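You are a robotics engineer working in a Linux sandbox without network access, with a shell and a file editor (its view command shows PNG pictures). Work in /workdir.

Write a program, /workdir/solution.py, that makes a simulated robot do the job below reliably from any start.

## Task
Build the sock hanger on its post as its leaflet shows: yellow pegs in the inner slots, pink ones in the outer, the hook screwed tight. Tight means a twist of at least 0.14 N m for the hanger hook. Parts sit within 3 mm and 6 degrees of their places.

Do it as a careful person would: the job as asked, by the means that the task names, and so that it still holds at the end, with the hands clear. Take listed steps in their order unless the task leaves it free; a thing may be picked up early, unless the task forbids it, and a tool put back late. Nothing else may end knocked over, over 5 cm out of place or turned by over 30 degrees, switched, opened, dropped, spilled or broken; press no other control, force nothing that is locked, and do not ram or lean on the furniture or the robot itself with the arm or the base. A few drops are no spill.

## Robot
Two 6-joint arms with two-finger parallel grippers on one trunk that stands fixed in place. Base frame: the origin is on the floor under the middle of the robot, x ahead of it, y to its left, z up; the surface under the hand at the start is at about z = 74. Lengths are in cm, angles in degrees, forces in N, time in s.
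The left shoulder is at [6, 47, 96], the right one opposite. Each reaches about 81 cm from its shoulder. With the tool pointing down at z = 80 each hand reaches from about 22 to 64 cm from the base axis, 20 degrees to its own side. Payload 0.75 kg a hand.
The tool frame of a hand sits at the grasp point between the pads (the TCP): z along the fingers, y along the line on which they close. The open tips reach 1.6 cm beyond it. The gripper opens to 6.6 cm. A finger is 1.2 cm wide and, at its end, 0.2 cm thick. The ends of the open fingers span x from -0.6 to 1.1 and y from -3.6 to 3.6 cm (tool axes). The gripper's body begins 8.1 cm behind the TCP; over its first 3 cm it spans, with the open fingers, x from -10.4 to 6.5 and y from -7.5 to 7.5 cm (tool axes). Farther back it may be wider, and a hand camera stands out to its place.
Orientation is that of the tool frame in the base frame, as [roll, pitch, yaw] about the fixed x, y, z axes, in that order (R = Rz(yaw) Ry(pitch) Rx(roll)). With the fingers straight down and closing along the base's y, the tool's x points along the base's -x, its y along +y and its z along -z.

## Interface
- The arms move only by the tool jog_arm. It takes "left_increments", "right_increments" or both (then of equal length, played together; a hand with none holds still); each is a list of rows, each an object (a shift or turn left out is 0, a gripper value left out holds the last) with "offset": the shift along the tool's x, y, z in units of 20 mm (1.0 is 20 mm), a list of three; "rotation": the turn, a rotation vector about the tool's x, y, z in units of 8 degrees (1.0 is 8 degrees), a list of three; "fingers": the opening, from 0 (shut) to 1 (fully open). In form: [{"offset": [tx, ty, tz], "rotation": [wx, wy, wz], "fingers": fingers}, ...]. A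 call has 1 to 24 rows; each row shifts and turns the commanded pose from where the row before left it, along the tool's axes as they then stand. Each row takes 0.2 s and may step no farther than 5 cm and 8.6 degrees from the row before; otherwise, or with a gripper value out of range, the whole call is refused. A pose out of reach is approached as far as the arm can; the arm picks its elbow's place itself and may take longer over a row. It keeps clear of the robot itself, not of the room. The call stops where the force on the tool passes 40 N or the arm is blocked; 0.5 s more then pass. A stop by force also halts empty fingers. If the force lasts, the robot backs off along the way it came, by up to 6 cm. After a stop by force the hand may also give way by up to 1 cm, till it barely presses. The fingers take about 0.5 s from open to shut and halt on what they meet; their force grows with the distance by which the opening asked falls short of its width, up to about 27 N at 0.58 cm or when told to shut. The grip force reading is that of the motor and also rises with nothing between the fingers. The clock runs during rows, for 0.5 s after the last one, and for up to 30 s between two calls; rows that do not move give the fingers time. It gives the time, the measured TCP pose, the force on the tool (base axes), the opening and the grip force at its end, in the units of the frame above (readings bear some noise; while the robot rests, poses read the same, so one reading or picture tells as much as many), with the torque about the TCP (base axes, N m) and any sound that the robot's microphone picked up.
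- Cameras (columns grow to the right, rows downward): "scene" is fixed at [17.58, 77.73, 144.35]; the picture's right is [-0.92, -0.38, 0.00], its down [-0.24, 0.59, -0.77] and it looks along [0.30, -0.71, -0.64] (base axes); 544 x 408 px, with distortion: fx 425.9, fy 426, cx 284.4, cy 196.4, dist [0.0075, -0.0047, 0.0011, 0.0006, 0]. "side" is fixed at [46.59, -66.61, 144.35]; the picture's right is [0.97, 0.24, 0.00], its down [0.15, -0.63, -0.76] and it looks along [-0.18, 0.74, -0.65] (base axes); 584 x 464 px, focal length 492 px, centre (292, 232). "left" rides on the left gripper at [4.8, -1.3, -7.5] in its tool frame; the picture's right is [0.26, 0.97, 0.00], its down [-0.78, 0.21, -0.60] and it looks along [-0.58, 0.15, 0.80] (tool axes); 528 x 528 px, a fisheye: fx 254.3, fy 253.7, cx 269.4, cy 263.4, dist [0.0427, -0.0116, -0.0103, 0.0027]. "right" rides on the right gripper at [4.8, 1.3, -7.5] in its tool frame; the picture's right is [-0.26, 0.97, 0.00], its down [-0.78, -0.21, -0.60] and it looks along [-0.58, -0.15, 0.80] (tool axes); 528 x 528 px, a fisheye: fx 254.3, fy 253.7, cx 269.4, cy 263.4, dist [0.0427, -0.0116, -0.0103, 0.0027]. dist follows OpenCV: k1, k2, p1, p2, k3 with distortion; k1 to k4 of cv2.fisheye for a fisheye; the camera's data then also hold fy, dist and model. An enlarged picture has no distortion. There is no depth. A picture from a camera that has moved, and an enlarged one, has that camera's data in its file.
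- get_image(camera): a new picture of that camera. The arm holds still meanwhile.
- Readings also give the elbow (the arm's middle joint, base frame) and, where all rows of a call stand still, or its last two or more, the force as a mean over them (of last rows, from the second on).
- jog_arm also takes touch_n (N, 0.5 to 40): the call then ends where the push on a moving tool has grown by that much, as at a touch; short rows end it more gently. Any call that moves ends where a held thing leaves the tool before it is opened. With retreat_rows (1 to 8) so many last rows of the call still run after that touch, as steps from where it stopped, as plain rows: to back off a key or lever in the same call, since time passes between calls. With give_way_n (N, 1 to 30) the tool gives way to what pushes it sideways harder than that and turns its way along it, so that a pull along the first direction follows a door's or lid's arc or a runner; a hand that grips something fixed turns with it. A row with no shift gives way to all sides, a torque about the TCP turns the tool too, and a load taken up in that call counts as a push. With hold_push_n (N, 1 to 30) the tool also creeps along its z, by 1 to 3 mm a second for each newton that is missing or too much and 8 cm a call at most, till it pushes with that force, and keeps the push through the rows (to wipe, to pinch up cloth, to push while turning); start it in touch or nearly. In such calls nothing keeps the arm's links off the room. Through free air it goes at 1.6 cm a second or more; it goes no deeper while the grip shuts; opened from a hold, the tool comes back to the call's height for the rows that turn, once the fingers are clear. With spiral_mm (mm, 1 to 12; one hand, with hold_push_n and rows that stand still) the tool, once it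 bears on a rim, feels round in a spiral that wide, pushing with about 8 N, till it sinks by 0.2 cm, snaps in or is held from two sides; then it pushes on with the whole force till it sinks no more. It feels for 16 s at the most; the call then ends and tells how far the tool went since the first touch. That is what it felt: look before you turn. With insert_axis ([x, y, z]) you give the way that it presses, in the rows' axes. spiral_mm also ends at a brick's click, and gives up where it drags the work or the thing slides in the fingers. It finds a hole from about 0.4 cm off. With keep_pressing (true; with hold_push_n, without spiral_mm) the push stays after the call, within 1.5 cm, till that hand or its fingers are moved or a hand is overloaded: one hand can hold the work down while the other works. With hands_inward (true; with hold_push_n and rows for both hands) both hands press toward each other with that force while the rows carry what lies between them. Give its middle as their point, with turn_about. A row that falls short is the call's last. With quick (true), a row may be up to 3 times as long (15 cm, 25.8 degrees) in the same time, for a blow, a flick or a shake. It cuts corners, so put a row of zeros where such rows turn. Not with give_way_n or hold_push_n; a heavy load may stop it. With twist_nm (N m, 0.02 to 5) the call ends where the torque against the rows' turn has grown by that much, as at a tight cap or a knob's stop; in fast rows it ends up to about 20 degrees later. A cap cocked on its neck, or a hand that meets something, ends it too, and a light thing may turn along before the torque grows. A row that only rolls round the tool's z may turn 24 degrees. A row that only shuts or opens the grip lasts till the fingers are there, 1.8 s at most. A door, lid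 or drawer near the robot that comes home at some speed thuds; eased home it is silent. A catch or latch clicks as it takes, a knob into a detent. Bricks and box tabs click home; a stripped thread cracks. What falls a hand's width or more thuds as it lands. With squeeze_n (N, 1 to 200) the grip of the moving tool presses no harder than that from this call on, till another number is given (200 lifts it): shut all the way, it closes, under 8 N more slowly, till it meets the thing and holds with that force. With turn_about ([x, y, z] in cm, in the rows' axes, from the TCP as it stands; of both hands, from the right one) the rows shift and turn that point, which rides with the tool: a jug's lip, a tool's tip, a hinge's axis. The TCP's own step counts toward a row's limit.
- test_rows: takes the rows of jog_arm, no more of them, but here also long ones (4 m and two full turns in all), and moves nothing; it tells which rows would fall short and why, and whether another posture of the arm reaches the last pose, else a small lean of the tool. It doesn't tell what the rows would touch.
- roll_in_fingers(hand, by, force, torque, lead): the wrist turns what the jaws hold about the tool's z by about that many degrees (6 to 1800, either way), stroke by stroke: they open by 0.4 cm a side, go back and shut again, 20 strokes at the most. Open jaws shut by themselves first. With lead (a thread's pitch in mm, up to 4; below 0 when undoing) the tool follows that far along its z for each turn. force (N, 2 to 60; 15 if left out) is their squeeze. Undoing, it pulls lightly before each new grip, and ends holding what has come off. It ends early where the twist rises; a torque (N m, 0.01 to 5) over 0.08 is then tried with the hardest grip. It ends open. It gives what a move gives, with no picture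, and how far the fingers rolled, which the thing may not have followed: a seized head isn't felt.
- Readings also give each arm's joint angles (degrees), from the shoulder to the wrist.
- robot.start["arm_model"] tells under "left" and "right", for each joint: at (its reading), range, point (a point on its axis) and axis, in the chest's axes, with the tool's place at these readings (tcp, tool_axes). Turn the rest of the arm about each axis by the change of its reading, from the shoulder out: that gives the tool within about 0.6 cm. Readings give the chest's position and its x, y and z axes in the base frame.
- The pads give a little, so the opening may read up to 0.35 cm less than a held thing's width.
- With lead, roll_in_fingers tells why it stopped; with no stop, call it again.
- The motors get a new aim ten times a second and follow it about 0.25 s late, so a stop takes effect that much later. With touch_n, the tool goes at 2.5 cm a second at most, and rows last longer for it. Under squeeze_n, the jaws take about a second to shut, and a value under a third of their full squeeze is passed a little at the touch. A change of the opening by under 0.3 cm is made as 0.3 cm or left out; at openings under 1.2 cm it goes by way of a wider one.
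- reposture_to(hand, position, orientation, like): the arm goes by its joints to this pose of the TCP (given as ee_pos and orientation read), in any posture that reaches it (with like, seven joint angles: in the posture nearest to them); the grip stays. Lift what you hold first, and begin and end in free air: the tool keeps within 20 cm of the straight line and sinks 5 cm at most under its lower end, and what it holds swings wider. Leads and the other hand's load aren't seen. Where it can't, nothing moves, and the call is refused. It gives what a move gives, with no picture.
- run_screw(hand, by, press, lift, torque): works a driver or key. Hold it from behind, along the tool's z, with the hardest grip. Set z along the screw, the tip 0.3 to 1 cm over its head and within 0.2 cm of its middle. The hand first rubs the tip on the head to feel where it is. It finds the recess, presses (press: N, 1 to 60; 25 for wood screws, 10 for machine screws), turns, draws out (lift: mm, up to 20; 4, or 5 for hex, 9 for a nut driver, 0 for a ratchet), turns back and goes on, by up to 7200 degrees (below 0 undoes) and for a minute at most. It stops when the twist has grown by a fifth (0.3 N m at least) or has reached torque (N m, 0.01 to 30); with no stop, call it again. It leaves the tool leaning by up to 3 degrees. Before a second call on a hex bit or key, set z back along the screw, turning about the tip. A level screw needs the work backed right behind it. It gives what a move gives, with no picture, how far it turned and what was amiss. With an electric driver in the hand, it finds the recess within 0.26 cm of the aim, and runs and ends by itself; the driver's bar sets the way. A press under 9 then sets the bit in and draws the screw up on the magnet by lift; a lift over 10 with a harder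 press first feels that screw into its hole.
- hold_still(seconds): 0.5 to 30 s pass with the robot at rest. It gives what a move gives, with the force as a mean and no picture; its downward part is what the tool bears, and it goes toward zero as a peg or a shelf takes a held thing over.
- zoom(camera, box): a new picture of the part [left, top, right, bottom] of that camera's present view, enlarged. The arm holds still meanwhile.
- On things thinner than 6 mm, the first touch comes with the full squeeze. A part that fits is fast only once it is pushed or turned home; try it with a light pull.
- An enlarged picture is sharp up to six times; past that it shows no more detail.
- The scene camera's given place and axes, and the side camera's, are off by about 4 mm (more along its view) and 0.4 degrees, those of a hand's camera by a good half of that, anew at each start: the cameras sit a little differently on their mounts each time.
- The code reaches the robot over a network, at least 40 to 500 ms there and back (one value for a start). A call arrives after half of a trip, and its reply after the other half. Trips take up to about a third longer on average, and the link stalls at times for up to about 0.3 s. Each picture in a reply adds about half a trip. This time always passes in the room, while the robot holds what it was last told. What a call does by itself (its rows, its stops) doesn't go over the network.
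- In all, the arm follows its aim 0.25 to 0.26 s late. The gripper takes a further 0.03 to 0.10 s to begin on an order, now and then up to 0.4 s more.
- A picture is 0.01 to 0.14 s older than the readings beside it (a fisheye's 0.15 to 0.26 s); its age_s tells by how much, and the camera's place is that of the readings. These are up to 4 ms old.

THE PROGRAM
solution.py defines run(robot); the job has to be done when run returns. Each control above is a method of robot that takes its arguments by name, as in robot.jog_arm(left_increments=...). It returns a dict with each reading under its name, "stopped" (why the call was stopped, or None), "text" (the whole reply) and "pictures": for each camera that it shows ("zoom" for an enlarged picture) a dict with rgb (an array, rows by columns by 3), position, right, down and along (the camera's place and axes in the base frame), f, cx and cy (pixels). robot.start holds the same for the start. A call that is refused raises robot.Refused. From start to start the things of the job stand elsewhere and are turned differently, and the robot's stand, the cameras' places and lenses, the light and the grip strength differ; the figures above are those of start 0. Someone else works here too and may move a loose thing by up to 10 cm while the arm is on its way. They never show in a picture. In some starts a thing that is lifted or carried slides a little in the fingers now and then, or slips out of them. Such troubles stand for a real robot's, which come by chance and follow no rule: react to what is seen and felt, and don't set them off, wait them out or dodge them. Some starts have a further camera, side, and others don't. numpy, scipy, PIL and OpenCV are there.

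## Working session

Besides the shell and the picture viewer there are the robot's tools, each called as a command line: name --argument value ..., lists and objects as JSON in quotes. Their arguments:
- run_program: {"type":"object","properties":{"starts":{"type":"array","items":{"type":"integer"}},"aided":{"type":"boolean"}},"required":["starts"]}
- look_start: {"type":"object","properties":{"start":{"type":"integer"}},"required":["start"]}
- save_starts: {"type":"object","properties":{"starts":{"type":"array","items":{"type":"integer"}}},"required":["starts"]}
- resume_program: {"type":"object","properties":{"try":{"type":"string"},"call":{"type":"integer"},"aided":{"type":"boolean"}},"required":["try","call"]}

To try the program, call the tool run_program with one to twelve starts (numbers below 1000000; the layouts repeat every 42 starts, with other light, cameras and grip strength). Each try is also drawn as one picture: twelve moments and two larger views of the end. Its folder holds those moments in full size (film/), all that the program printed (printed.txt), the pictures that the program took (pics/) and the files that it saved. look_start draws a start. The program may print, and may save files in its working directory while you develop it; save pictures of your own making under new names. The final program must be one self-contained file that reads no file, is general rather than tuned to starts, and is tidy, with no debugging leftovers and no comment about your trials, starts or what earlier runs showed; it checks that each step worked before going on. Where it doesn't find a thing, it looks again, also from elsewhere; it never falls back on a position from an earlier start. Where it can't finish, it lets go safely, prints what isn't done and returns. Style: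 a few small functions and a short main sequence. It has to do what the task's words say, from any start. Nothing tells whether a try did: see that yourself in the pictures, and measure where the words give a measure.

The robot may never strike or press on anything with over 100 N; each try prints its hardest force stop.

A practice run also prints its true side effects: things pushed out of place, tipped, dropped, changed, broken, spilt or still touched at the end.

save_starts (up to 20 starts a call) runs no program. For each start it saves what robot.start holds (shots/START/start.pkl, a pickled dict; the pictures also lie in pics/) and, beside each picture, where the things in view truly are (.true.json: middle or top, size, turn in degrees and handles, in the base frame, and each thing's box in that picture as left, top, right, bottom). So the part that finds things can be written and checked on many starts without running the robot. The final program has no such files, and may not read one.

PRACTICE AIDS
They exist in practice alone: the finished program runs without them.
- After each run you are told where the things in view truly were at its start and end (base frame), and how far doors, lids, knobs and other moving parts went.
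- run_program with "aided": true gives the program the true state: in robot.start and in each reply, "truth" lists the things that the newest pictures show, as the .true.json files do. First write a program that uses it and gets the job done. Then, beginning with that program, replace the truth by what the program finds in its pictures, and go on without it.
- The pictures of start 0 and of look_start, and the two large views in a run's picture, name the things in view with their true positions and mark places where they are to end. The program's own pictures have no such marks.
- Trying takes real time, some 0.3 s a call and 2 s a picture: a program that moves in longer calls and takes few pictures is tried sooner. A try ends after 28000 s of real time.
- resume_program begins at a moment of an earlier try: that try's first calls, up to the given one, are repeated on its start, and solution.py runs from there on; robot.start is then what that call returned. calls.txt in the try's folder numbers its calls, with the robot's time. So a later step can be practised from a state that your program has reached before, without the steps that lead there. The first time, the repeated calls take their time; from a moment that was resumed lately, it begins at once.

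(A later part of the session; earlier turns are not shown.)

```bash
cd /workdir && cat src/90_* build.py dev/hooks.py dev/x18.py dev/st.py dev/seg.sh dev/lg.sh dev/show.py dev/ed.py; ls dev runs | head -120
```

```text
# ---------------------------------------------------------------- the job

TRIES = 8


def seated(scene, shape):
    return [part for part in scene.parts if part.shape is shape and part.seated]


def free_places(scene, shape):
    """(target, seat, cost) of the places for a kind of part; far ones are to be filled first."""
    if shape is HOOK:
        return [(scene.hub, shift(ARM_TOP * Z) @ turn(yaw * Z), 0) for yaw in range(0, 360, 20)]
    if shape is ARM:
        places = [(scene.hub, turn(yaw * Z), 2.5 * (yaw > 90)) for yaw in range(0, 360, 90)]
    else:
        places = [(arm, shift([SLOTS[shape.colour], 0, ARM_TOP]) @ turn(yaw * Z), 4 * (gap(arm.pose, scene.hub.pose)[1] > 45))
                  for arm in seated(scene, ARM) for yaw in (0, 180)]
    return [(target, seat, cost) for target, seat, cost in places
            if all(norm(apply(target.pose @ seat - part.pose, shape.middle)) > 3 for part in seated(scene, shape))]


def choose(scene, shape, places):
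    """The part to go on with, its chain of holds and its fitting."""
    loose = [part for part in scene.parts if part.shape is shape and not part.seated]
    parts = [hand.held for hand in scene.hands if hand.held] or loose
    if found := parts and plan(scene, parts, places):
        return found
    for hand in scene.hands:
        if hand.held:
            put_down(scene, hand)
    for part in parts:
        scene.forget(part)
    raise Trouble(f'no {NAMES[shape]} can be brought to its place')


def recover(scene):
    """Note what the fingers have lost, put down what can't be made out in them, and look for all that is missing."""
    reply = scene.hands[0].robot.hold_still(seconds=0.5)
    for hand in scene.hands:
        hand.update(reply)
        if hand.held and hand.opening < EMPTY:
            part, hand.held = hand.held, None
            scene.forget(part)
    for hand in scene.hands:
        if hand.held:
            scene.park(scene.other(hand))
            scene.park(hand)
            if not check_grip(scene, hand):
                put_down(scene, hand)
    if not any(hand.held for hand in scene.hands):
        survey(scene)


def persist(scene, step, *args):
    """Do a step; after a trouble, take stock and begin it afresh."""
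    for attempt in range(TRIES):
        try:
            if attempt:
                recover(scene)
            return step(scene, *args)
        except Trouble:
            if attempt == TRIES - 1:
                raise


def bring(scene, shape, places):
    """Take a part of this kind through its chain of holds. Gives the fitting that it is then ready for."""
    for _ in range(7):
        part, chain, fitting = choose(scene, shape, places)
        if chain[0][0].held is not part:
            pick_up(scene, part, *chain[0])
        elif len(chain) > 1:
            hand_over(scene, part, *chain[:2])
        else:
            return fitting
    raise Trouble(f'the {NAMES[shape]} only goes from hand to hand')


def stand_hook(scene):
    """A hook that lies would roll away when the board is jogged."""
    if any(part.shape is HOOK and not stands(HOOK, part.pose) for part in scene.parts):
        spot = turn(45 * Z) @ shift([-11, -24, BOARD_TOP])
        put_down(scene, bring(scene, HOOK, [(scene.hub, spot @ turn(yaw * Z), 0) for yaw in range(0, 360, 20)]).hand)
        survey(scene)


def install(scene, shape):
    """Put one more part of a kind in its place; the hook is also screwed tight."""
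    if len(seated(scene, shape)) < NEEDED[shape]:
        insert(scene, bring(scene, shape, free_places(scene, shape)))
    if shape is HOOK:
        screw(scene, *seated(scene, HOOK))


def get_ready(scene):
    for hand in scene.hands[::-1]:
        scene.park(hand)
    find_hub(scene)
    calibrate(scene)
    scene.hints = list(apply(scene.board, np.array([[0, 25, BOARD_TOP], [-2, -27, BOARD_TOP]])))
    survey(scene)


def withdraw(scene):
    """Put down what is still held and take the hands clear."""
    for hand in scene.hands:
        with contextlib.suppress(Trouble):
            if hand.held:
                put_down(scene, hand)
        with contextlib.suppress(Trouble):
            scene.park(hand)


def run(robot):
    scene = Scene(robot)
    to_do = [shape for shape, count in NEEDED.items() for _ in range(count)]
    try:
        get_ready(scene)
        persist(scene, stand_hook)
        while to_do:
            persist(scene, install, to_do[0])
            to_do.pop(0)
    except (Trouble, robot.Refused) as trouble:
        print(f'Stopped because {trouble}. Not done:', ', '.join(NAMES[shape] for shape in to_do))
    withdraw(scene)
import glob,sys,base64
args=sys.argv[1:]; state=[a for a in args if a.endswith('.pkl')]; args=[a for a in args if a not in state]
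src='\n\n'.join(open(f).read() for f in sorted(glob.glob('src/*.py')))
extra=''.join('\n\n'+open('dev/'+f+'.py').read() for f in args)
if state: extra+='\nimport base64\nSTATE=pickle.loads(base64.b64decode(%r))\n'%base64.b64encode(open(state[0],'rb').read())
open('solution.py','w').write(src+extra); compile(src+extra,'solution.py','exec')
import pickle,time,traceback
np.set_printoptions(precision=2,suppress=True,linewidth=250)
LOG=open('log.txt','w'); DUMP=[]; TRUTH=[None]; NOW=[0.0]
def say(*a): print('%6.1f'%NOW[0],*a,file=LOG,flush=True)
def pp(T): return '%s %s'%(T[:3,3],rotvec(T).round(1))
_jog=Hand.jog
def jog(self,rows,**o):
    r=_jog(self,rows,**o); NOW[0]=self.reply['t']; T=self.pose_at(self.target)
    say(self.name[0],len(rows),o or '','q',self.joints.round(),'p',self.pose[:3,3],'err',self.pose[:3,3]-T[:3,3],'lag',self.aim-self.reading,'F',self.reply[self.name+'_ft_force'],self.reply[self.name+'_moment'],'w',self.opening,r or '')
    if o or r: say('   TEXT',[l for l in self.reply['text'].split('\n') if not any(k in l for k in('_ee_pos','_orientation','_ft_force','_moment','_grip_','_joint angles','_elbow','chest ')) and not l.startswith('t:')])
    return r
Hand.jog=jog
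class Tap:
    def __init__(s,robot): s.__dict__.update(r=robot,n=0,pics=0,start=robot.start,Refused=robot.Refused); TRUTH[0]=robot.start.get('truth')
    def __getattr__(s,k):
        f=getattr(s.r,k)
        def g(**a):
            r=f(**a); s.n+=1
            if r.get('pictures'): s.pics+=1; TRUTH[0]=r.get('truth'); s.last=list(r['pictures'].values())[0]
            return r
        return g
_look=Hand.look
def look(self,points=None):
    v=_look(self,points); v.id=len(DUMP); v.hand=self.name
    DUMP.append(dict(hand=self.name,pic={k:x for k,x in self.robot.last.items() if k!='rgb'},jpg=cv2.imencode('.png',v.rgb)[1],pose=v.pose,mount=self.mount,opening=self.opening,truth=TRUTH[0],call=self.robot.n,t=NOW[0],fits=[]))
    say('LOOK',v.id,self.name,'call',self.robot.n); return v
Hand.look=look
def dump(): pickle.dump(DUMP,open('views.pkl','wb'))
def truth(name): return [t for t in TRUTH[0] or [] if name in t['name']]
def sname(s): return {HUB:'HUB',**{v:'HEAD' for v in HEADS.values()},ARM:'ARM',HOOK:'HOOK',PEGS['yellow']:"PEGS['yellow']",PEGS['pink']:"PEGS['pink']"}.get(s)
LASTFIT=[]
_fit=fit
def fit(view,shape,pose,*a,**k):
    f=_fit(view,shape,pose,*a,**k); LASTFIT.append(f); return f
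_locate=locate
def locate(scene,hand,view,part,*a,**k):
    LASTFIT.clear(); r=_locate(scene,hand,view,part,*a,**k); f=max(LASTFIT,key=lambda f:f.match)
    DUMP[view.id]['fits'].append((sname(part.shape),f.pose,f.match,f.share,inv(view.pose)@part.pose)); T=view.pose@f.pose; m=part.shape.middle
    say('  locate',sname(part.shape),'n',len(LASTFIT),'m %.2f s %.2f'%(f.match,f.share),'mid',apply(T,m),'moved',apply(T,m)-apply(part.pose,m),rotvec(T@inv(part.pose)).round(1),'' if r is not None else 'REJECTED'); return r
SHAPES={'HUB':HUB,'ARM':ARM,'HOOK':HOOK,"PEGS['yellow']":PEGS['yellow'],"PEGS['pink']":PEGS['pink']}
import io
class _P(pickle.Pickler):
    def persistent_id(s,o):
        if isinstance(o,Shape): return 'S'+sname(o)
        if isinstance(o,Tap): return 'robot'
        if isinstance(o,View): return 'view'
        if isinstance(o,Scene): return None
def _state(o): return o.__dict__
def checkpoint(scene,tag='',**extra):
    r=scene.hands[0].robot; allp=[scene.hub]+scene.parts
    def enc(v):
        if isinstance(v,Part): return ('#part',allp.index(v))
        if isinstance(v,Shape): return ('#shape',sname(v))
        if isinstance(v,Hand): return ('#hand',scene.hands.index(v))
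        if isinstance(v,Grasp): return ('#grasp',dict(v.__dict__))
        if isinstance(v,(list,tuple)): return ('#seq',type(v)==list,[enc(x) for x in v])
        if isinstance(v,dict): return ('#dict',[(enc(k),enc(x)) for k,x in v.items()])
        return v
    E=lambda o,skip=():{k:enc(v) for k,v in o.__dict__.items() if k not in skip}
    st=dict(parts=[E(p) for p in allp],hands=[E(h,('robot','lens','reply')) for h in scene.hands],lens=[{k:x for k,x in h.lens.__dict__.items() if k not in('rgb','image','masks','screens')} for h in scene.hands],scene=E(scene,('hands','hub','parts')),extra={k:enc(v) for k,v in extra.items()},n=r.n)
    pickle.dump(st,open('state_%d.pkl'%r.n,'wb')); say('CHECKPOINT',r.n,tag)
def restore(robot,st):
    scene=Scene.__new__(Scene); robot.n=st['n']; allp=[Part.__new__(Part) for _ in st['parts']]; scene.hands=[Hand.__new__(Hand) for _ in range(2)]
    def dec(v):
        if isinstance(v,tuple) and v and isinstance(v[0],str):
            if v[0]=='#part': return allp[v[1]]
            if v[0]=='#shape': return SHAPES[v[1]]
            if v[0]=='#hand': return scene.hands[v[1]]
            if v[0]=='#grasp': g=Grasp.__new__(Grasp); g.__dict__.update(v[1]); return g
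            if v[0]=='#seq': return (list if v[1] else tuple)(dec(x) for x in v[2])
            if v[0]=='#dict': return {dec(k):dec(x) for k,x in v[1]}
        return v
    for o,d in zip(allp+scene.hands+[scene],st['parts']+st['hands']+[st['scene']]): o.__dict__.update({k:dec(v) for k,v in d.items()})
    scene.hub,scene.parts=allp[0],allp[1:]; scene.hub.seated,scene.hub.play=True,1.5
    for h in scene.hands: h.__dict__.setdefault('grasp',None)
    scene.__dict__.setdefault('hints',[])
    for h,l in zip(scene.hands,st['lens']):
        h.robot=robot; h.lens=View.__new__(View); h.lens.__dict__.update(l,rgb=np.zeros((528,528,3),np.uint8)); h.update(robot.start)
    return scene,{k:dec(v) for k,v in st['extra'].items()}
STATE=None; LASTPART=[None]
_flook=Fitting.look
def flook(self):
    r=_flook(self); rel=inv(self.goal)@self.hand.held.pose
    say('FIT past',r[0],'h %.2f'%r[1],'rot',rotvec(rel).round(1),'F',self.hand.reply[self.hand.name+'_ft_force'],'goal',self.goal[:3,3],rotvec(inv(self.target.pose@self.seat)@self.goal).round(1)); return r
Fitting.look=flook
def traced(name,show=lambda r:r,owner=None):
    g=getattr(owner,name) if owner else globals()[name]
    def f(*a,**k):
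        t0=time.process_time()
        try: r=g(*a,**k)
        except Trouble as t: say('STEP',name,'TROUBLE',t); raise
        say('STEP',name,show(r),'cpu %.1f'%(time.process_time()-t0)); return r
    setattr(owner,name,f) if owner else globals().__setitem__(name,f)
def gname(h,g):
    p=apply(g.pose,TIP); return '%s tip%s z%s x%s w%.1f'%(h.name[0],p.round(1),g.pose[:3,2].round(1),g.pose[:3,0].round(1),g.width)
def showplan(r):
    part,chain,f=r; LASTPART[0]=part; return '%s %s | %s | cost %.1f seat %s entry %s'%(sname(part.shape),apply(part.pose,part.shape.middle).round(1),' > '.join(gname(*h) for h in chain),f.cost,apply(f.goal,part.shape.middle).round(1),f.toward)
traced('choose',showplan)
for n in ('pick_up','hand_over','insert','recover','stroke','screw','survey','put_down'): traced(n)
for n in ('enter','push','inspect'): traced(n,owner=Fitting)
_identify=identify
def identify(scene,view,shape,spot):
    LASTFIT.clear(); t0=time.process_time(); r=_identify(scene,view,shape,spot); d=DUMP[-1]; fs=sorted(LASTFIT,key=lambda f:-f.match)
    f=fs[0] if r is None else min(fs,key=lambda f:sum(gap(d['pose']@f.pose,r)))
    d['fits'].append((sname(shape),f.pose,f.match,f.share,None)); d['spot']=spot; d['board']=scene.board; d['known']=[(sname(p.shape),p.pose) for p in scene.parts]; d['ok']=r is not None
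    T=d['pose']@f.pose; c=apply(T,shape.middle); ts=truth({ARM:'hanger arm',HOOK:'hook'}.get(shape,shape.colour+' peg')); t=min(ts,key=lambda t:norm(c-t['centre']),default=None)
    say('IDENT',len(DUMP)-1,sname(shape),'m %.2f s %.2f'%(f.match,f.share),c,'tilt %.0f'%angle(T[:3,2],Z),'OK' if r is not None else 'NONE','true',t and (c-t['centre'],t['tilt']),'cpu %.1f'%(time.process_time()-t0)); return r
def true_all():
    return {t['name']+str(t['centre']):t for d in DUMP for t in d['truth'] or []}

_ud=upside_down
def upside_down(view,pose):
    r=_ud(view,pose)
    if r: say('STEP FLIPPED view',getattr(view,'id',None))
    return r
def report(scene): return ''.join(str(len(seated(scene,s))) for s in NEEDED)
_run=run; SC=[None]
_install=install
def install(scene,shape):
    _install(scene,shape); part=LASTPART[0]
    if part: say('STEP truth',[(t['name'][:10],t['centre'],t['tilt']) for t in TRUTH[0] or [] if norm(t['centre']-apply(part.pose,shape.middle))<3.5])
    checkpoint(scene,NAMES[shape])
_ready=get_ready
def get_ready(scene):
    SC[0]=scene; _ready(scene); say('STEP missing',[sname(s) for s in missing(scene)]); checkpoint(scene,'survey')
_stand=stand_hook
def stand_hook(scene): _stand(scene); checkpoint(scene,'stood')
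def run(robot):
    robot=Tap(robot); t0=time.time()
    try:
        if STATE:
            scene,_=restore(robot,STATE); SC[0]=scene
            if not any(p.seated for p in scene.parts): persist(scene,stand_hook)
            for shape,count in NEEDED.items():
                for _ in range(count-len(seated(scene,shape))): persist(scene,install,shape)
            withdraw(scene)
        else: _run(robot)
    except Exception as e: say(traceback.format_exc()); print('EXC',repr(e)[:80],end=' ')
    finally: print(report(SC[0]),'cpu %.0f real %.0f'%(time.process_time(),time.time()-t0)); dump()
# compact story of runs
import re,sys,glob
for r in sys.argv[1:]:
  for f in sorted(glob.glob(r+'/log.txt'),key=lambda f:int(re.search(r'start(\d+)',f)[1])):
    out=[]; last=None
    for l in open(f):
        m=re.match(r'\s*([\d.]+) STEP (\w+) (.*)',l)
        if not m:
            if re.match(r'\w*(Error|Refused)',l): out.append('!!'+l.strip()[:80])
            continue
        t,k,rest=m.groups(); t=int(float(t))
        if 'TROUBLE' in rest:
            msg='[%d %s:%s]'%(t,k,rest[8:].replace('the ','')[:34])
            if rest==last and k=='choose': continue
            out.append(msg); last=rest
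        elif k=='choose': cur=rest.split()[0].replace("PEGS['",'')[0].upper(); last=None
        elif k=='pick_up': out.append(' '+cur)
        elif k=='hand_over': out.append('>')
        elif k=='enter': out.append('+' if 'True' in rest else '-')
        elif k=='inspect': v=rest.split()[0]; out.append('(None)' if v=='None' else '(%.1f)'%float(v) if abs(float(v))>0.35 else '')
        elif k=='stroke': out.append('T' if 'True' in rest else 's')
        elif k=='put_down': out.append('v')
        elif k=='FLIPPED': out.append('F')
        elif k=='missing': out.append(rest.strip('[]'))
    print(f.split('/')[1],''.join(out),'t=%d'%t)
#!/bin/bash
# usage: seg.sh RUN t0 t1 [exclude] [width]
awk -v a=$2 -v b=$3 '$1+0>=a && $1+0<=b' $1/log.txt | grep -vE "${4:-XXXX}" | sed -e 's/ \+/ /g' -e 's/\[ /[/g' -e 's/ \]/]/g' -e 's/ lag \[[^]]*\]//' | cut -c1-${5:-170}
#!/bin/bash
# usage: lg.sh RUN pattern [width]
grep -hE "$2" $1/log.txt | sed -e 's/ \+/ /g' -e 's/\[ /[/g' -e 's/ \]/]/g' | cut -c1-${3:-170}
exec(open('dev/env.py').read())
def load(d):
    v=View({**d['pic'],'rgb':cv2.imdecode(d['jpg'],1)}); v.pose=d['pose']; return v
if __name__=='__main__':
    D=pickle.load(open(sys.argv[1]+'/views.pkl','rb')); ids=eval(sys.argv[2]) if len(sys.argv)>2 else range(len(D))
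    ims=[]
    for i in ids:
        v=load(D[i]); im=draw(v,[(eval(s),p) for s,p,*_ in D[i]['fits']]); label(im,'%d %s t%.0f '%(i,D[i]['hand'],D[i]['t'])+' '.join('%.2f/%.2f'%f[2:4] for f in D[i]['fits'])); ims.append(im)
    cols=int(sys.argv[3]) if len(sys.argv)>3 else 6
    sheet(ims,cols,size=min(528,1920//cols))
def sub(f,a,b,n=1):
    f='/workdir/src/'+[x for x in __import__('os').listdir('/workdir/src') if x.startswith(f)][0] if f[0].isdigit() else f
    s=open(f).read(); assert s.count(a)>=1,(f,a); open(f,'w').write(s.replace(a,b) if n==0 else s.replace(a,b,n))
dev:
base0.py
base1.py
common.py
ed.py
env.py
ev.py
hk.py
hooks.py
hubobs.pkl
lg.sh
lib.py
q.sh
seg.sh
shapes0.py
show.py
st.py
t1.py
t10.py
t2.py
t3.py
t4.py
t5.py
t6.py
t7.py
t8.py
t9.py
u1.py
u10.py
u11.py
u12.py
u13.py
u14.py
u15.py
u16.py
u17.py
u18.py
u19.py
u2.py
u20.py
u21.py
u3.py
u4.py
u5.py
u6.py
u7.py
u8.py
u9.py
v1.py
v2.py
v3.py
v4.py
v5.py
v6.py
v7.py
viz.py
x1.py
x10.py
x11.py
x12.py
x13.py
x14.py
x15.py
x16.py
x17.py
x18.py
x2.py
x3.py
x4.py
x5.py
x6.py
x7.py
x8.py
x9.py

runs:
002_start1
005_start0
006_start0
007_start0
008_start0
009_start0
009_start11
009_start3
010_start0
010_start11
010_start3
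011_start0
012_start0
012_start8
013_start0
014_start0
015_start0
016_start0
017_start0
018_start0
019_start0
019_start1
019_start2
019_start4
020_start0
020_start1
020_start10
020_start11
020_start2
020_start3
020_start4
020_start5
020_start6
020_start7
020_start8
020_start9
021_start0
022_start0
023_start0
024_start0
025_start0
026_start0
027_start0
028_start0
```

```bash
cd /workdir && python dev/st.py 'runs/034*'; cat dev/env.py dev/u11.py | head -80; cat dev/viz.py
```

```text
034_start0 'ARM' A+ A>+ A+[429 choose:no arm can be brought to its place] t=1030
034_start2 'ARM' Hv A>>+ A+ A>+ A>+ H+sssssssT Y+ Y+ Y+ Y>+ P+ P+ P+ P>+ t=1515
034_start5  Hv A+ A>+ A+ A>>>+ H+(0.4)ssssssT Y+ Y+ Y+ Y>v[1258 choose:no yellow peg can be brought to it][1275 pick_up:there is no room to take yellow pe] Y[1310 hand_over:left hand was stopped: stopped in ][1331 pick_up:there is no room to take yellow pe][1331 choose:no yellow peg can be brought to it] t=1357
034_start8 'ARM' Hv A>+ A>>+ A>+ A>>---[811 insert:arm doesn't go in]-+ H+(0.4)sssssssT Y+ Y+ Y+ Y>+ P+ P+ P+ P>+ t=1652
034_start10  Hv A+ A+ A>-+ A>+ H+(0.4)sssssssT Y+ Y+ Y+ Y>+ P+ P+ P+ P>+ t=1639
034_start17  Hv A>>+ A+[489 pick_up:left hand meets something] A>+ A+ H+(0.4)sssssssT Y+ Y+ Y+ Y>+[1118 insert:left hand can't go straight there][1121 pick_up:left hand finds no free way][1131 pick_up:left hand finds no free way][1141 pick_up:left hand finds no free way][1150 pick_up:left hand finds no free way][1159 pick_up:left hand finds no free way][1168 pick_up:left hand finds no free way][1177 pick_up:left hand finds no free way] t=1177
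034_start21 F'ARM' Hv A+ A+ A>+[665 choose:no arm can be brought to its place] t=1361
034_start24 'ARM' Hv A---[668 insert:arm doesn't go in]+ A+ A+ A>+ H+ss[1074 stroke:hook isn't to be seen on hub][1074 screw:hook isn't to be seen on hub]ssssT Y+ Y+ Y+ Y>+ P+ P+(-0.4) P>+ P>+ t=1938
034_start26 'ARM' Hv A>>+ A+ A>+ A>+ H+(0.4)sssssssT Y+ Y+ Y+ Y>+ P+ P+ P+ P>>>+ t=1634
034_start40  Hv A>+ A[449 hand_over:arm isn't where it was]v A+ A>>+ A>>+ H+(0.4)sssssssT Y+ Y+ Y+ Y>+ P+ P+ P+ P>+ t=1793
import glob,pickle,time,json,sys
for f in sorted(glob.glob('src/*.py'))+['dev/viz.py']: exec(compile(open(f).read(),f,'exec'))
def P(r,h):
    T=shift(r[h+'_ee_pos']); T[:3,:3]=Rotation.from_euler('xyz',r[h+'_orientation'],degrees=True).as_matrix(); return T
# offline planning on surveyed states
exec(open('dev/env.py').read())
import os; os.chdir('/tmp'); exec(open('/workdir/dev/hooks.py').read()); os.chdir('/workdir')
def say(*a): print(' '.join(' '.join(map(str,a)).split()).replace('[ ','[').replace(' ]',']'),flush=True)
def offline(f):
    st=pickle.load(open(f,'rb')); s=int(f.split('start')[1].split('/')[0])
    class R: start=pickle.load(open(f'shots/{s%42}/start.pkl','rb'))
    sc,ex=restore(R,st)
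    for h in sc.hands: h.joints=h.target=h.home; h.pose=h.pose_at(h.home)
    sc.parts=[p if p.seated else new_part(sc,p.shape,p.pose) for p in sc.parts]
    return sc
def first_state(run): return min(glob.glob(run+'/state_*.pkl'),key=lambda f:int(f.split('_')[-1][:-4]))
if __name__=='__main__':
  for s in eval(sys.argv[1]):
    sc=offline(first_state(sorted(r for r in glob.glob(f'runs/*_start{s}') if glob.glob(r+'/state_*.pkl') and r>='runs/020' and (r.startswith('runs/020') or 'STEP missing' in open(r+'/log.txt').read()))[-1])); print('START',s,sc.hub.pose[:3,3])
    for shape in ([ARM]*4+[HOOK]+[PEGS['yellow']]*4+[PEGS['pink']]*4)[:int(sys.argv[2]) if sys.argv[2:] else 13]:
        try: part,chain,f=choose(sc,shape,free_places(sc,shape))
        except Trouble: continue
        part.pose,part.seated=f.goal,True
def draw(view,items,scale=1.0):
    im=cv2.resize(np.ascontiguousarray(view.rgb[:,:,::-1]),None,fx=scale,fy=scale,interpolation=cv2.INTER_CUBIC)
    for shape,pose,*col in items:
        sc=EdgeScan(view,shape,pose,4,most=3000)
        if not sc.share: continue
        miss,sure=sc.pull(pose,1.0)
        for p,m,s in zip(sc.pixels,miss,sure):
            c=col[0] if col else ((0,255,0) if s>0.4 and abs(m)<0.7 else (0,0,255))
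            cv2.circle(im,tuple(((p+0.5)*scale*16-8).astype(int)),10,c,-1,cv2.LINE_AA,4)
    return im
def sheet(ims,cols,name='a.png',size=None):
    if size: ims=[cv2.resize(i,(size,size),interpolation=cv2.INTER_AREA) for i in ims]
    ims=list(ims)
    while len(ims)%cols: ims.append(ims[0]*0)
    cv2.imwrite(name,np.vstack([np.hstack(ims[i:i+cols]) for i in range(0,len(ims),cols)]))
def label(im,t,y=14):
    cv2.putText(im,t,(3,y),0,0.5,(0,0,0),3);cv2.putText(im,t,(3,y),0,0.5,(0,255,255),1); return im
np.set_printoptions(precision=2,suppress=True,linewidth=200)
```

```bash
cd /workdir && dev/seg.sh runs/034_start17 1060 1130 "LOOK" 210
```

```text
1060.8 r 4 q [22. 30. 97. -24. 27. 42.] p [56.54 -30.15 83.54] err [-0.04 -0.02 0.01] F [-3.7, -1.3, 0.1] [0.02, -0.06, 0.05] w 3.78 
1061.8 r 1 q [22. 30. 97. -24. 27. 41.] p [56.63 -30.2 83.57] err [0.05 -0.07 0.05] F [-2.3, -0.8, 1.1] [-0.12, 0.08, -0.02] w 2.07 
1064.3 r 10 q [22. 22. 93. -18. 38. 34.] p [56.37 -30.24 90.79] err [-0.21 -0.1 -0.24] F [1.3, 0.0, -3.0] [-0.01, -0.08, 0.05] w 2.07 
1064.3 locate PEGS['yellow'] n 15 m 0.81 s 0.79 mid [56.92 -30.25 86.31] moved [0.11 -0.02 -0.02] [0. -1.1 -0.2] 
1064.3 STEP pick_up None cpu 1.0
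1064.3 STEP choose PEGS['yellow'] [56.9 -30.3 86.3] | r tip[-0. -0.1 0.6] z[-0. 0.5 -0.9] x[0. -0.9 -0.5] w2.2 > l tip[0. -0.1 -2.5] z[0. -0.8 -0.6] x[0. 0.6 -0.8] w1.5 | cost 4.1 seat [55.3 -3.6 83.2] entry [-
1068.7 r 14 q [54. 9. 92. -8. 45. 9.] p [38.09 -6.81 102.8] err [-0.1 -0.2 0.08] F [0.6, 0.3, -1.9] [0.1, -0.03, 0.01] w 2.07 
1070.7 r 7 q [58. 22. 84. -8. 40. 9.] p [38.05 0.13 97.13] err [0.06 -0.1 0.25] F [-1.9, -3.9, -0.3] [-0.11, 0.02, -0.01] w 2.07 
1070.7 locate PEGS['yellow'] n 15 m 0.80 s 0.79 mid [38.83 0.79 92.67] moved [-0.03 -0.01 -0.09] [-0.3 0.4 0.6] 
1071.8 l 1 q [-19. -20. 101. -1. 95. 1.] p [31.01 38.18 110.64] err [-0.53 0.49 0.06] F [0.3, 0.9, 1.3] [0.0, 0.07, 0.0] w 3.08 
1076.1 l 18 q [-35. 40. 59. -47. 84. 100.] p [41.5 4.54 97.22] err [0.05 0.05 -0.12] F [-4.6, 4.0, -0.3] [0.08, 0.04, -0.12] w 3.08 
1076.1 locate PEGS['yellow'] n 15 m 0.68 s 0.89 mid [38.91 0.73 93.03] moved [-0. -0.11 0.31] [-0.5 0.5 2.] 
1078.4 l 6 q [-37. 40. 63. -49. 78. 100.] p [40.06 2.42 95.04] err [0.11 0.06 -0.17] F [0.5, -0.9, 1.3] [0.05, 0.02, -0.05] w 3.08 
1079.6 l 3 q [-38. 40. 63. -49. 78. 100.] p [39.95 2.35 95.02] err [-0. -0.01 -0.19] F [-1.7, 1.5, -0.1] [-0.04, -0.06, 0.05] w 3.08 
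1079.6 locate PEGS['yellow'] n 15 m 0.72 s 0.86 mid [38.86 0.67 93.04] moved [-0.04 -0.06 0.] [2.1 -1.4 4.] 
1081.4 l 4 q [-40. 38. 67. -46. 72. 96.] p [39.08 1.28 94.17] err [-0.14 -0.08 -0.07] F [5.4, -5.2, -0.5] [0.04, 0.09, -0.08] w 3.08 
1082.3 l 1 q [-40. 38. 67. -46. 72. 96.] p [39.11 1.31 94.17] err [-0.11 -0.05 -0.07] F [4.8, -3.5, 0.1] [-0.03, 0.13, -0.02] w 1.6 
1083.1 r 1 q [58. 22. 83. -9. 40. 10.] p [37.95 0.29 97.22] err [-0.1 0.16 0.09] F [-0.4, 0.5, -2.8] [0.31, 0.06, 0.01] w 2.07 
1084.1 r 1 q [58. 22. 83. -9. 40. 10.] p [37.99 0.36 97.31] err [-0.07 0.23 0.18] F [0.7, 2.7, -1.1] [-0.12, 0.06, -0.02] w 3.78 
1086.2 r 8 q [59. 14. 87. -10. 44. 10.] p [36.1 -2.04 101.39] err [0.05 -0.25 0.01] F [3.3, 4.5, 0.1] [0.05, -0.01, 0.01] w 3.78 
1089.7 r 14 q [20. -19. 101. 1. 94. -1.] p [31.16 -37.87 110.73] err [-0.38 -0.16 0.15] F [2.4, 1.3, 2.0] [-0.02, -0.12, 0.0] w 3.78 
1089.7 locate PEGS['yellow'] n 15 m 0.70 s 0.85 mid [38.65 0.69 93.18] moved [0.01 0.08 0.1] [1.6 0. -5.4] 
1089.7 STEP hand_over None cpu 1.8
1089.7 STEP choose PEGS['yellow'] [38.7 0.7 93.1] | l tip[0.1 -0.3 -2.5] z[0.1 -0.8 -0.6] x[-0.1 0.6 -0.8] w1.5 | cost 4.1 seat [55.3 -3.6 83.2] entry [-0. -1. -0.] cpu 0.4
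1091.5 l 1 q [-38. 36. 67. -46. 74. 97.] p [40.04 3.06 95.54] err [0.15 0.01 -0.1] F [4.9, -3.5, -1.1] [-0.08, -0.04, 0.06] w 1.6 
1094.8 l 14 q [-48. 51. 42. 8. 46. -11.] p [54.64 -3.32 93.28] err [0.02 -0.11 -0.07] F [-4.6, 5.9, 0.5] [0.05, 0.15, 0.0] w 1.6 
1094.8 locate PEGS['yellow'] n 15 m 0.70 s 0.88 mid [55.09 -3.68 92.17] moved [0.02 0.01 0.09] [0.9 1.5 0.5] 
1094.8 locate ARM n 15 m 0.72 s 0.82 mid [55.37 -3.22 84.] moved [-0.14 0.14 0.] [-0.1 -0.7 2.3] 
1097.7 l 6 q [-48. 52. 47. 14. 40. -17.] p [54.9 -3.64 90.74] err [-0.01 -0.21 -0.11] F [1.5, -0.8, 0.8] [0.0, 0.04, 0.05] w 1.6 
1098.9 l 3 q [-48. 52. 48. 14. 39. -17.] p [54.74 -3.5 90.13] err [-0.17 -0.07 -0.72] F [0.6, -0.3, 0.9] [0.04, 0.07, -0.04] w 1.6 
1098.9 locate PEGS['yellow'] n 15 m 0.71 s 0.87 mid [55.21 -3.86 89.04] moved [0. -0.01 0.04] [-0. -0.3 0.1] 
1098.9 locate ARM n 15 m 0.68 s 0.75 mid [55.33 -3.22 84.06] moved [-0.04 -0. 0.06] [0.2 0.4 2.1] 
1098.9 FIT past [-0.46] h -0.09 rot [12.2 -0.4 0.5] F [0.6, -0.3, 0.9] goal [55.1 -3.48 85.56] [0.5 0.1 2.1]
1101.6 l 5 q [-48. 53. 46. 12. 40. -16.] p [54.98 -3.51 89.82] err [-0.03 -0.05 0.39] F [-4.9, 6.0, 1.7] [-0.06, -0.14, -0.02] w 1.6 
1103.4 l 6 q [-48. 55. 42. 11. 42. -15.] p [55.38 -3.87 89.36] err [-0.1 0.04 -0.06] F [-6.5, 7.7, 0.0] [-0.04, -0.11, -0.02] w 1.6 
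1103.4 locate PEGS['yellow'] n 15 m 0.70 s 0.84 mid [55.97 -4.22 88.25] moved [0.16 -0.01 0.04] [1.2 -2.5 9.1] 
1103.4 locate ARM n 15 m 0.65 s 0.75 mid [55.67 -3.55 84.09] moved [0.35 -0.33 0.03] [0.7 0.1 -0.9] 
1103.4 FIT past [-0.13] h -0.90 rot [12.2 -0.4 12.2] F [-6.5, 7.7, 0.0] goal [55.43 -3.81 85.59] [0.6 -0.4 -0.9]
1106.2 l 6 q [-45. 58. 36. -6. 46. 8.] p [55.77 -4.3 89.47] err [-0.15 0.06 0.01] F [-9.1, 9.1, 0.5] [0.0, 0.0, 0.02] w 1.6 
1106.2 locate PEGS['yellow'] n 15 m 0.71 s 0.79 mid [56.06 -4.7 88.31] moved [-0.15 0.06 0.01] [-2.3 0.1 -8.3] 
1106.2 locate ARM n 15 m 0.63 s 0.72 mid [56.06 -3.99 83.98] moved [0.39 -0.44 -0.11] [0.4 -0.2 -4.6] 
1106.2 FIT past [-0.22] h -0.70 rot [12. 1.3 -4.9] F [-9.1, 9.1, 0.5] goal [55.79 -4.22 85.48] [0.1 -0.4 -4.6]
1109.3 l 7 q [-46. 68. 17. 2. 57. -1.] p [56.33 -5.11 89.4] err [-0.15 0.02 0.03] F [-5.8, 4.9, 2.1] [0.04, 0.12, -0.04] w 1.6 
1109.3 locate PEGS['yellow'] n 15 m 0.70 s 0.78 mid [56.44 -5.24 88.27] moved [-0.21 0.2 0.04] [4.6 3.8 0.8] 
1109.3 locate ARM n 15 m 0.68 s 0.74 mid [56.2 -4.15 84.02] moved [0.14 -0.17 0.04] [1. 1. -6.2] 
1109.3 FIT past [-0.25] h -0.73 rot [18.2 -0.1 2.3] F [-5.8, 4.9, 2.1] goal [55.95 -4.4 85.52] [1.4 -0. -6.2]
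1113.7 l 14 q [-45. 50. 63. -17. 11. 17.] p [55.73 -4.08 88.16] err [-0.03 0.09 -0.41] F [4.7, -3.7, -1.4] [0.14, 0.1, 0.01] w 1.6 
1113.7 locate PEGS['yellow'] n 15 m 0.68 s 0.77 mid [55.99 -4.38 87.19] moved [-0.04 0.08 0.08] [3.4 3.5 0.] 
1113.7 locate ARM n 15 m 0.63 s 0.71 mid [56.21 -4.12 83.91] moved [0.01 0.03 -0.11] [0.3 1.3 -3.8] 
1113.7 FIT past [-0.36] h -1.83 rot [5.2 0. -2.7] F [4.7, -3.7, -1.4] goal [55.98 -4.36 85.41] [1.2 0.7 -3.8]
1113.7 STEP enter True cpu 4.5
1116.2 l 5 q [-46. 50. 67. -32. 0. 31.] p [55.66 -3.94 87.46] err [-0.04 0.07 -0.06] F [-0.5, 3.4, 1.5] [0.13, 0.2, -0.04] w 1.6 
1116.2 locate PEGS['yellow'] n 15 m 0.70 s 0.74 mid [55.93 -4.26 86.51] moved [-0.04 0.03 0.05] [0.6 0.6 0.4] 
1116.2 locate ARM n 15 m 0.53 s 0.68 mid [55.98 -4.22 83.96] moved [-0.22 -0.1 0.05] [0.8 1.7 -3.9] REJECTED
1116.2 FIT past [-0.17] h -2.47 rot [0.9 0.1 0.2] F [-0.5, 3.4, 1.5] goal [55.98 -4.36 85.41] [1.2 0.7 -3.8]
1116.2 STEP push None cpu 0.9
1118.0 l 1 q [-46. 50. 68. -31. 0. 30.] p [55.63 -3.91 87.42] err [-0.03 0.03 -0.04] F [0.2, 1.0, -0.5] [-0.01, -0.07, 0.0] w 1.6 
1118.8 l 1 q [-46. 50. 68. -32. 1. 31.] p [55.62 -3.92 87.42] err [-0.04 0.02 -0.04] F [-0.7, -0.2, -0.5] [0.02, -0.05, 0.0] w 3.08 
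1118.8 STEP insert TROUBLE the left hand can't go straight there
1118.8 STEP survey None cpu 0.0
1118.8 STEP recover None cpu 0.0
1118.8 STEP choose PEGS['yellow'] [55.9 -4.2 86.4] | l tip[0. -0.1 -2.5] z[0. -0.8 -0.6] x[0. 0.6 -0.8] w1.5 | cost 4.0 seat [56. -4.4 83.1] entry [-0. -1. -0.] cpu 0.5
1121.1 l 1 q [-46. 50. 68. -30. 1. 29.] p [55.62 -3.93 87.43] err [-0.04 0.01 -0.03] F [-0.3, -0.4, -0.1] [-0.01, -0.02, 0.0] w 3.08 
1121.1 STEP pick_up TROUBLE the left hand finds no free way
1121.1 STEP survey None cpu 0.0
1121.1 STEP recover None cpu 0.0
1121.1 STEP choose PEGS['yellow'] [55.9 -4.2 86.4] | l tip[0. -0.1 -2.5] z[0. -0.8 -0.6] x[0. 0.6 -0.8] w1.5 | cost 4.0 seat [56. -4.4 83.1] entry [-0. -1. -0.] cpu 0.7
```

```bash
cd /workdir && dev/seg.sh runs/034_start5 1130 1360 "LOOK|^ *[0-9.]+ [lr] [0-9]+  q" 260; dev/seg.sh runs/034_start5 1170 1215 "LOOK|STEP" 170
```

```text
1142.4 locate PEGS['yellow'] n 15 m 0.79 s 0.81 mid [38.9 5.79 91.68] moved [0.1 0.08 -0.03] [-0.3 0.3 0.5] 
1142.4 locate ARM n 15 m 0.82 s 0.81 mid [39.64 7.3 83.87] moved [-0.11 0.05 -0.1] [0.9 -0.7 0.9] 
1147.6 locate PEGS['yellow'] n 15 m 0.79 s 0.81 mid [39.52 6.5 89.29] moved [0.07 0.04 0.04] [0.1 -0.2 0.] 
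1147.6 locate ARM n 15 m 0.80 s 0.77 mid [39.67 7.28 83.92] moved [0.03 -0.02 0.05] [0.3 -0.3 1.] 
1147.6 FIT past [-0.13] h 0.32 rot [-13.8 0.3 -0.1] F [-2.1, -3.0, -0.8] goal [39.92 7.03 85.42] [-0.4 -0. 1.]
1153.0 locate PEGS['yellow'] n 15 m 0.75 s 0.70 mid [39.39 6.35 88.08] moved [0.09 0.07 0.04] [-0. 0.1 0.1] 
1153.0 locate ARM n 15 m 0.80 s 0.69 mid [39.52 7.17 83.86] moved [-0.15 -0.11 -0.06] [0.3 -0.5 2.3] 
1153.0 FIT past [-0.02] h -0.85 rot [-12.5 -0. -1.3] F [3.4, 7.1, -0.9] goal [39.77 6.92 85.36] [-0.6 0.1 2.3]
1159.1 locate PEGS['yellow'] n 15 m 0.80 s 0.66 mid [39.69 6.87 87.47] moved [0.09 0.05 0.01] [-0.3 0.1 0.1] 
1159.1 locate ARM n 15 m 0.78 s 0.70 mid [39.51 7.15 83.86] moved [-0.01 -0.01 -0.] [0.3 -0.5 2.4] 
1159.1 FIT past [0.16] h -1.40 rot [0.2 -0.2 0.1] F [-3.0, -4.8, -0.6] goal [39.76 6.91 85.36] [-0.6 0.1 2.4]
1159.1 STEP enter True cpu 2.5
1162.5 locate PEGS['yellow'] n 15 m 0.79 s 0.59 mid [39.81 6.98 86.41] moved [0.07 0.07 -0.01] [0.3 -0.2 0.2] 
1162.5 locate ARM n 15 m 0.75 s 0.72 mid [39.54 7.14 83.88] moved [0.03 -0.01 0.02] [0.2 -0.4 2.1] 
1162.5 FIT past [-0.04] h -2.46 rot [-0.4 -0.1 0.6] F [0.3, 0.9, 1.8] goal [39.79 6.9 85.38] [-0.4 0.2 2.1]
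1162.5 STEP push None cpu 0.8
1168.4 locate ARM n 15 m 0.79 s 0.66 mid [39.53 7.22 83.79] moved [-0. 0.08 -0.08] [0.4 -0.7 2.1] 
1168.4 STEP inspect 0.005212946795051465 cpu 1.6
1168.4 STEP insert None cpu 6.2
1168.4 STEP truth [('hanger arm', [39.2, 6.6, 84.0], 0), ('yellow peg', [39.4, 6.3, 83.2], 0)]
1168.4 CHECKPOINT 551 yellow peg
1168.4 STEP choose PEGS['yellow'] [45.6 -34.6 79.] | r tip[0. 0.1 0.6] z[0. -0.9 -0.4] x[0. -0.4 0.9] w2.2 > l tip[0. 0.1 -2.5] z[0. 0.7 -0.7] x[0. -0.7 -0.7] w1.5 | cost 4.1 seat [51. 7.1 83.2] entry [0. 1. 0.] cpu 4.1
1182.7 locate PEGS['yellow'] n 15 m 0.85 s 1.00 mid [45.3 -34.3 79.04] moved [-0.25 0.31 0.07] [0.3 -0. 0.2] 
1189.6 locate PEGS['yellow'] n 15 m 0.82 s 1.00 mid [45.34 -34.26 79.01] moved [0.04 0.03 -0.04] [0.1 -0.1 0.1] 
1197.0 locate PEGS['yellow'] n 15 m 0.83 s 0.78 mid [45.17 -34.41 86.52] moved [0.07 0.19 -0.26] [-0.3 0.1 0.2] 
1197.0 STEP pick_up None cpu 1.0
1197.0 STEP choose PEGS['yellow'] [45.2 -34.6 86.5] | r tip[-0. 0.2 0.9] z[-0. -0.9 -0.4] x[-0. -0.4 0.9] w2.2 > l tip[0. 0.4 -2.7] z[0. 0.7 -0.7] x[0. -0.7 -0.7] w1.5 | cost 4.0 seat [51. 7.1 83.2] entry [0. 1. 0.] cpu 0.8
1213.5 locate PEGS['yellow'] n 15 m 0.78 s 0.78 mid [34.41 -8.45 92.37] moved [-0.06 0.17 -0.08] [0.4 0.2 -0.1] 
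1220.2 locate PEGS['yellow'] n 15 m 0.77 s 0.96 mid [34.29 -8.59 92.42] moved [-0.2 -0.03 -0.01] [-2. -0.7 0.7] 
1222.8 locate PEGS['yellow'] n 15 m 0.77 s 0.94 mid [34.31 -8.65 92.36] moved [0.02 -0.07 -0.06] [1.9 1. -0.3] 
1238.2 locate PEGS['yellow'] n 15 m 0.74 s 0.89 mid [34.38 -8.83 92.33] moved [0.1 -0.06 -0.01] [-2. -1.9 4.2] 
1238.2 STEP hand_over None cpu 2.1
1253.8 l 10 {'touch_n': 25} q [-34. 39. 86. -1. 54. -93.] p [45.94 19.6 78.55] err [0.35 -0.45 0.32] F [-0.3, 1.6, 6.5] [-0.01, 0.18, -0.04] w 1.56 
1253.8 TEXT ['left_mean force: [-0.08, 0.8, 5.16]', 'right_mean force: [1.07, 0.51, -0.75]', "left joints allow a turn about the tool's z of: [270.0, -80.0]"]
1258.4 STEP put_down None cpu 0.4
1258.4 STEP choose TROUBLE no yellow peg can be brought to its place
1264.9 IDENT 203 PEGS['yellow'] m 0.84 s 0.83 [46.14 19.48 75.53] tilt 86 OK true (array([0.04, 0.58, 0.03]), 88) cpu 1.3
1264.9 STEP survey None cpu 2.2
1264.9 STEP recover None cpu 2.2
1264.9 STEP choose PEGS['yellow'] [46.1 19.5 75.7] | l tip[0. 0.1 0.7] z[0. -0.7 -0.7] x[0. 0.7 -0.7] w2.2 | cost 4.2 seat [51. 7.1 83.2] entry [-0. -1. -0.] cpu 2.1
1275.3 locate PEGS['yellow'] n 15 m 0.84 s 1.00 mid [46.17 19.38 75.35] moved [0.02 -0.1 -0.3] [-0.4 4.2 -0.2] 
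1275.3 STEP pick_up TROUBLE there is no room to take the yellow peg this way
1275.3 STEP survey None cpu 0.0
1275.3 STEP recover None cpu 0.0
1275.3 STEP choose PEGS['yellow'] [46.2 19.4 75.4] | l tip[0. 0.1 0.6] z[0. -1. -0.1] x[0. 0.1 -1.] w2.2 > r tip[0.4 0. -2.4] z[1. 0. -0.] x[0. 0. 1.] w1.0 > l tip[0. 0.2 -0.1] z[0. 0.3 -1.] x[0. -1. -0.3] w2.2 | cost 4.2 seat [51. 7.1 83.2] entry [-0. -1. -0.
1287.0 locate PEGS['yellow'] n 15 m 0.78 s 0.97 mid [46.18 19.49 75.45] moved [0.01 0.11 0.1] [-2.3 4.2 0.6] 
1294.0 locate PEGS['yellow'] n 15 m 0.80 s 1.00 mid [46.19 19.49 75.42] moved [0.02 0. -0.03] [0.1 -3.4 -0.1] 
1303.8 locate PEGS['yellow'] n 15 m 0.80 s 0.89 mid [46.29 19.24 78.55] moved [0.03 -0.22 -0.49] [0.9 0.8 1.3] 
1303.8 STEP pick_up None cpu 1.2
1303.8 STEP choose PEGS['yellow'] [46.2 19.3 78.5] | l tip[-0. 0.6 0.8] z[-0. -1. -0.1] x[0. 0.1 -1.] w2.2 > r tip[-0.4 0. -2.4] z[-1. 0. -0.] x[-0. 0. 1.] w1.0 > l tip[0. 0.2 -0.1] z[0. 0.3 -1.] x[0. -1. -0.3] w2.2 | cost 4.1 seat [51. 7.1 83.2] entry [-0. -1
1310.1 TEXT ["left joints allow a turn about the tool's z of: [200.0, -140.0]", 'stopped in row 9 (left hand): the held thing left the tool; the commanded pose is now the measured one']
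1310.1 STEP hand_over TROUBLE the left hand was stopped: stopped in row 9 (left hand): the held thing left the tool; the commanded pose is now the measured one
1314.5 IDENT 209 PEGS['yellow'] m 0.84 s 0.33 [50.65 16.84 76.13] tilt 88 OK true (array([-0.05, 0.64, 0.63]), 88) cpu 1.1
1314.5 STEP survey None cpu 2.1
1314.5 STEP recover None cpu 2.1
1314.5 STEP choose PEGS['yellow'] [50.6 16.8 76.1] | l tip[0. 0. -4.3] z[0. -1. -0.] x[0. -0. 1.] w1.5 > r tip[0. 0.1 -2.5] z[0. 0.7 -0.7] x[0. 0.7 0.7] w1.5 > l tip[0. -0. 0.5] z[0. -0.4 -0.9] x[0. 0.9 -0.4] w2.2 | cost 4.2 seat [51. 7.1 83.2] entry [0. 1. 0.
1327.5 locate PEGS['yellow'] n 15 m 0.72 s 0.88 mid [50.89 16.89 75.64] moved [0.25 0.05 -0.49] [-0.3 -3.8 0.2] 
1331.8 locate PEGS['yellow'] n 15 m 0.81 s 0.90 mid [50.88 16.84 75.4] moved [-0.01 -0.05 -0.25] [2.9 3.6 -0.3] 
1331.8 STEP pick_up TROUBLE there is no room to take the yellow peg this way
1331.8 STEP survey None cpu 0.0
1331.8 STEP recover None cpu 0.0
1331.8 STEP choose TROUBLE no yellow peg can be brought to its place
1341.8 IDENT 213 PEGS['yellow'] m 0.83 s 0.97 [50.87 16.73 75.17] tilt 85 OK true (array([0.17, 0.53, -0.33]), 88) cpu 1.3
1341.8 STEP survey None cpu 2.2
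1341.8 STEP recover None cpu 2.2
1341.8 STEP choose TROUBLE no yellow peg can be brought to its place
1349.3 IDENT 215 PEGS['yellow'] m 0.82 s 0.97 [50.85 16.71 75.13] tilt 84 OK true (array([0.15, 0.51, -0.37]), 88) cpu 1.4
1349.3 STEP survey None cpu 2.3
1349.3 STEP recover None cpu 2.3
1349.3 STEP choose TROUBLE no yellow peg can be brought to its place
1357.0 IDENT 217 PEGS['yellow'] m 0.83 s 0.97 [50.87 16.71 75.1] tilt 84 OK true (array([0.17, 0.51, -0.4]), 88) cpu 1.5
1357.0 STEP survey None cpu 2.4
1357.0 STEP recover None cpu 2.5
1357.0 STEP choose TROUBLE no yellow peg can be brought to its place
1175.8 r 1 q [60. 39. 54. -4. 65. 12.] p [38.02 5.08 95.17] err [-0.15 -0.15 -0.17] F [3.2, 6.2, -0.5] [0.05, -0.04, 0.03] w 3.78 
1177.3 r 2 q [60. 25. 69. -4. 63. 12.] p [35.35 0.5 99.76] err [-0.12 0.05 -0.12] F [2.6, 5.6, 0.8] [-0.06, 0.02, 0.0] w 3.78 
1182.7 r 23 q [40. 21. 154. -140. 65. -3.] p [39.44 -34.58 84.72] err [0.2 0.11 0.59] F [2.0, 2.0, -1.5] [-0.02, 0.08, -0.02] w 3.78 
1182.7 locate PEGS['yellow'] n 15 m 0.85 s 1.00 mid [45.3 -34.3 79.04] moved [-0.25 0.31 0.07] [0.3 -0. 0.2] 
1185.4 r 6 q [35. 26. 148. -144. 63. -3.] p [42.34 -34.16 82.89] err [0.12 0.22 0.03] F [-2.4, -0.5, 1.7] [0.01, -0.11, -0.06] w 3.78 
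1186.8 r 3 q [35. 26. 148. -145. 63. -3.] p [42.38 -34.22 82.82] err [0.16 0.15 -0.04] F [-1.4, -0.7, 1.1] [0.01, -0.04, -0.06] w 3.78 
1188.2 r 3 q [35. 26. 148. -145. 63. -3.] p [42.28 -34.33 82.67] err [0.06 0.04 -0.19] F [0.9, 1.1, -1.7] [0.01, -0.01, -0.05] w 3.78 
1189.6 r 3 q [35. 26. 148. -145. 62. -3.] p [42.22 -34.38 82.62] err [0. -0. -0.24] F [0.8, 0.9, -3.6] [-0.02, -0.08, 0.0] w 3.78 
1189.6 locate PEGS['yellow'] n 15 m 0.82 s 1.00 mid [45.34 -34.26 79.01] moved [0.04 0.03 -0.04] [0.1 -0.1 0.1] 
1191.7 r 4 q [33. 27. 146. -147. 62. -3.] p [43.46 -34.44 82.39] err [-0.18 -0.12 0.14] F [-1.5, -0.3, 2.8] [0.02, -0.07, 0.0] w 3.78 
1193.1 r 3 q [32. 28. 146. -147. 62. -3.] p [43.59 -34.43 82.24] err [-0.05 -0.1 -0.01] F [-1.1, 0.0, 1.2] [-0.02, -0.12, 0.04] w 3.78 
1194.3 r 1 q [32. 28. 146. -148. 62. -3.] p [43.65 -34.48 82.25] err [0.01 -0.16 0.] F [-1.7, -1.0, 1.1] [0.01, -0.12, 0.03] w 2.09 
1197.0 r 10 q [32. 8. 148. -140. 48. -16.] p [43.39 -34.68 90.02] err [-0.25 -0.36 0.27] F [1.7, 0.0, -3.1] [-0.02, -0.11, 0.0] w 2.09 
1197.0 locate PEGS['yellow'] n 15 m 0.83 s 0.78 mid [45.17 -34.41 86.52] moved [0.07 0.19 -0.26] [-0.3 0.1 0.2] 
1200.2 r 2 q [40. -1. 147. -124. 45. -29.] p [41.47 -32.18 93.44] err [-0.37 0.01 0.2] F [0.1, -0.1, -3.1] [-0.03, -0.09, 0.02] w 2.09 
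1209.8 r 40 q [22. 12. 121. 110. 81. -2.] p [37.23 -14.61 106.89] err [-0.3 -0.13 -0.08] F [-2.7, -0.8, 0.5] [-0.11, 0.0, -0.07] w 2.09 
1211.7 r 5 q [23. 28. 122. 114. 86. -18.] p [37.32 -13.48 96.92] err [-0.21 -0.14 -0.08] F [0.8, 1.1, 1.0] [-0.1, -0.03, -0.01] w 2.09 
1213.5 r 5 q [30. 31. 129. 120. 88. -28.] p [32.66 -11.89 93.78] err [-0.2 -0.04 -0.02] F [0.3, 0.4, 1.4] [-0.13, 0.0, 0.03] w 2.09 
1213.5 locate PEGS['yellow'] n 15 m 0.78 s 0.78 mid [34.41 -8.45 92.37] moved [-0.06 0.17 -0.08] [0.4 0.2 -0.1] 
```

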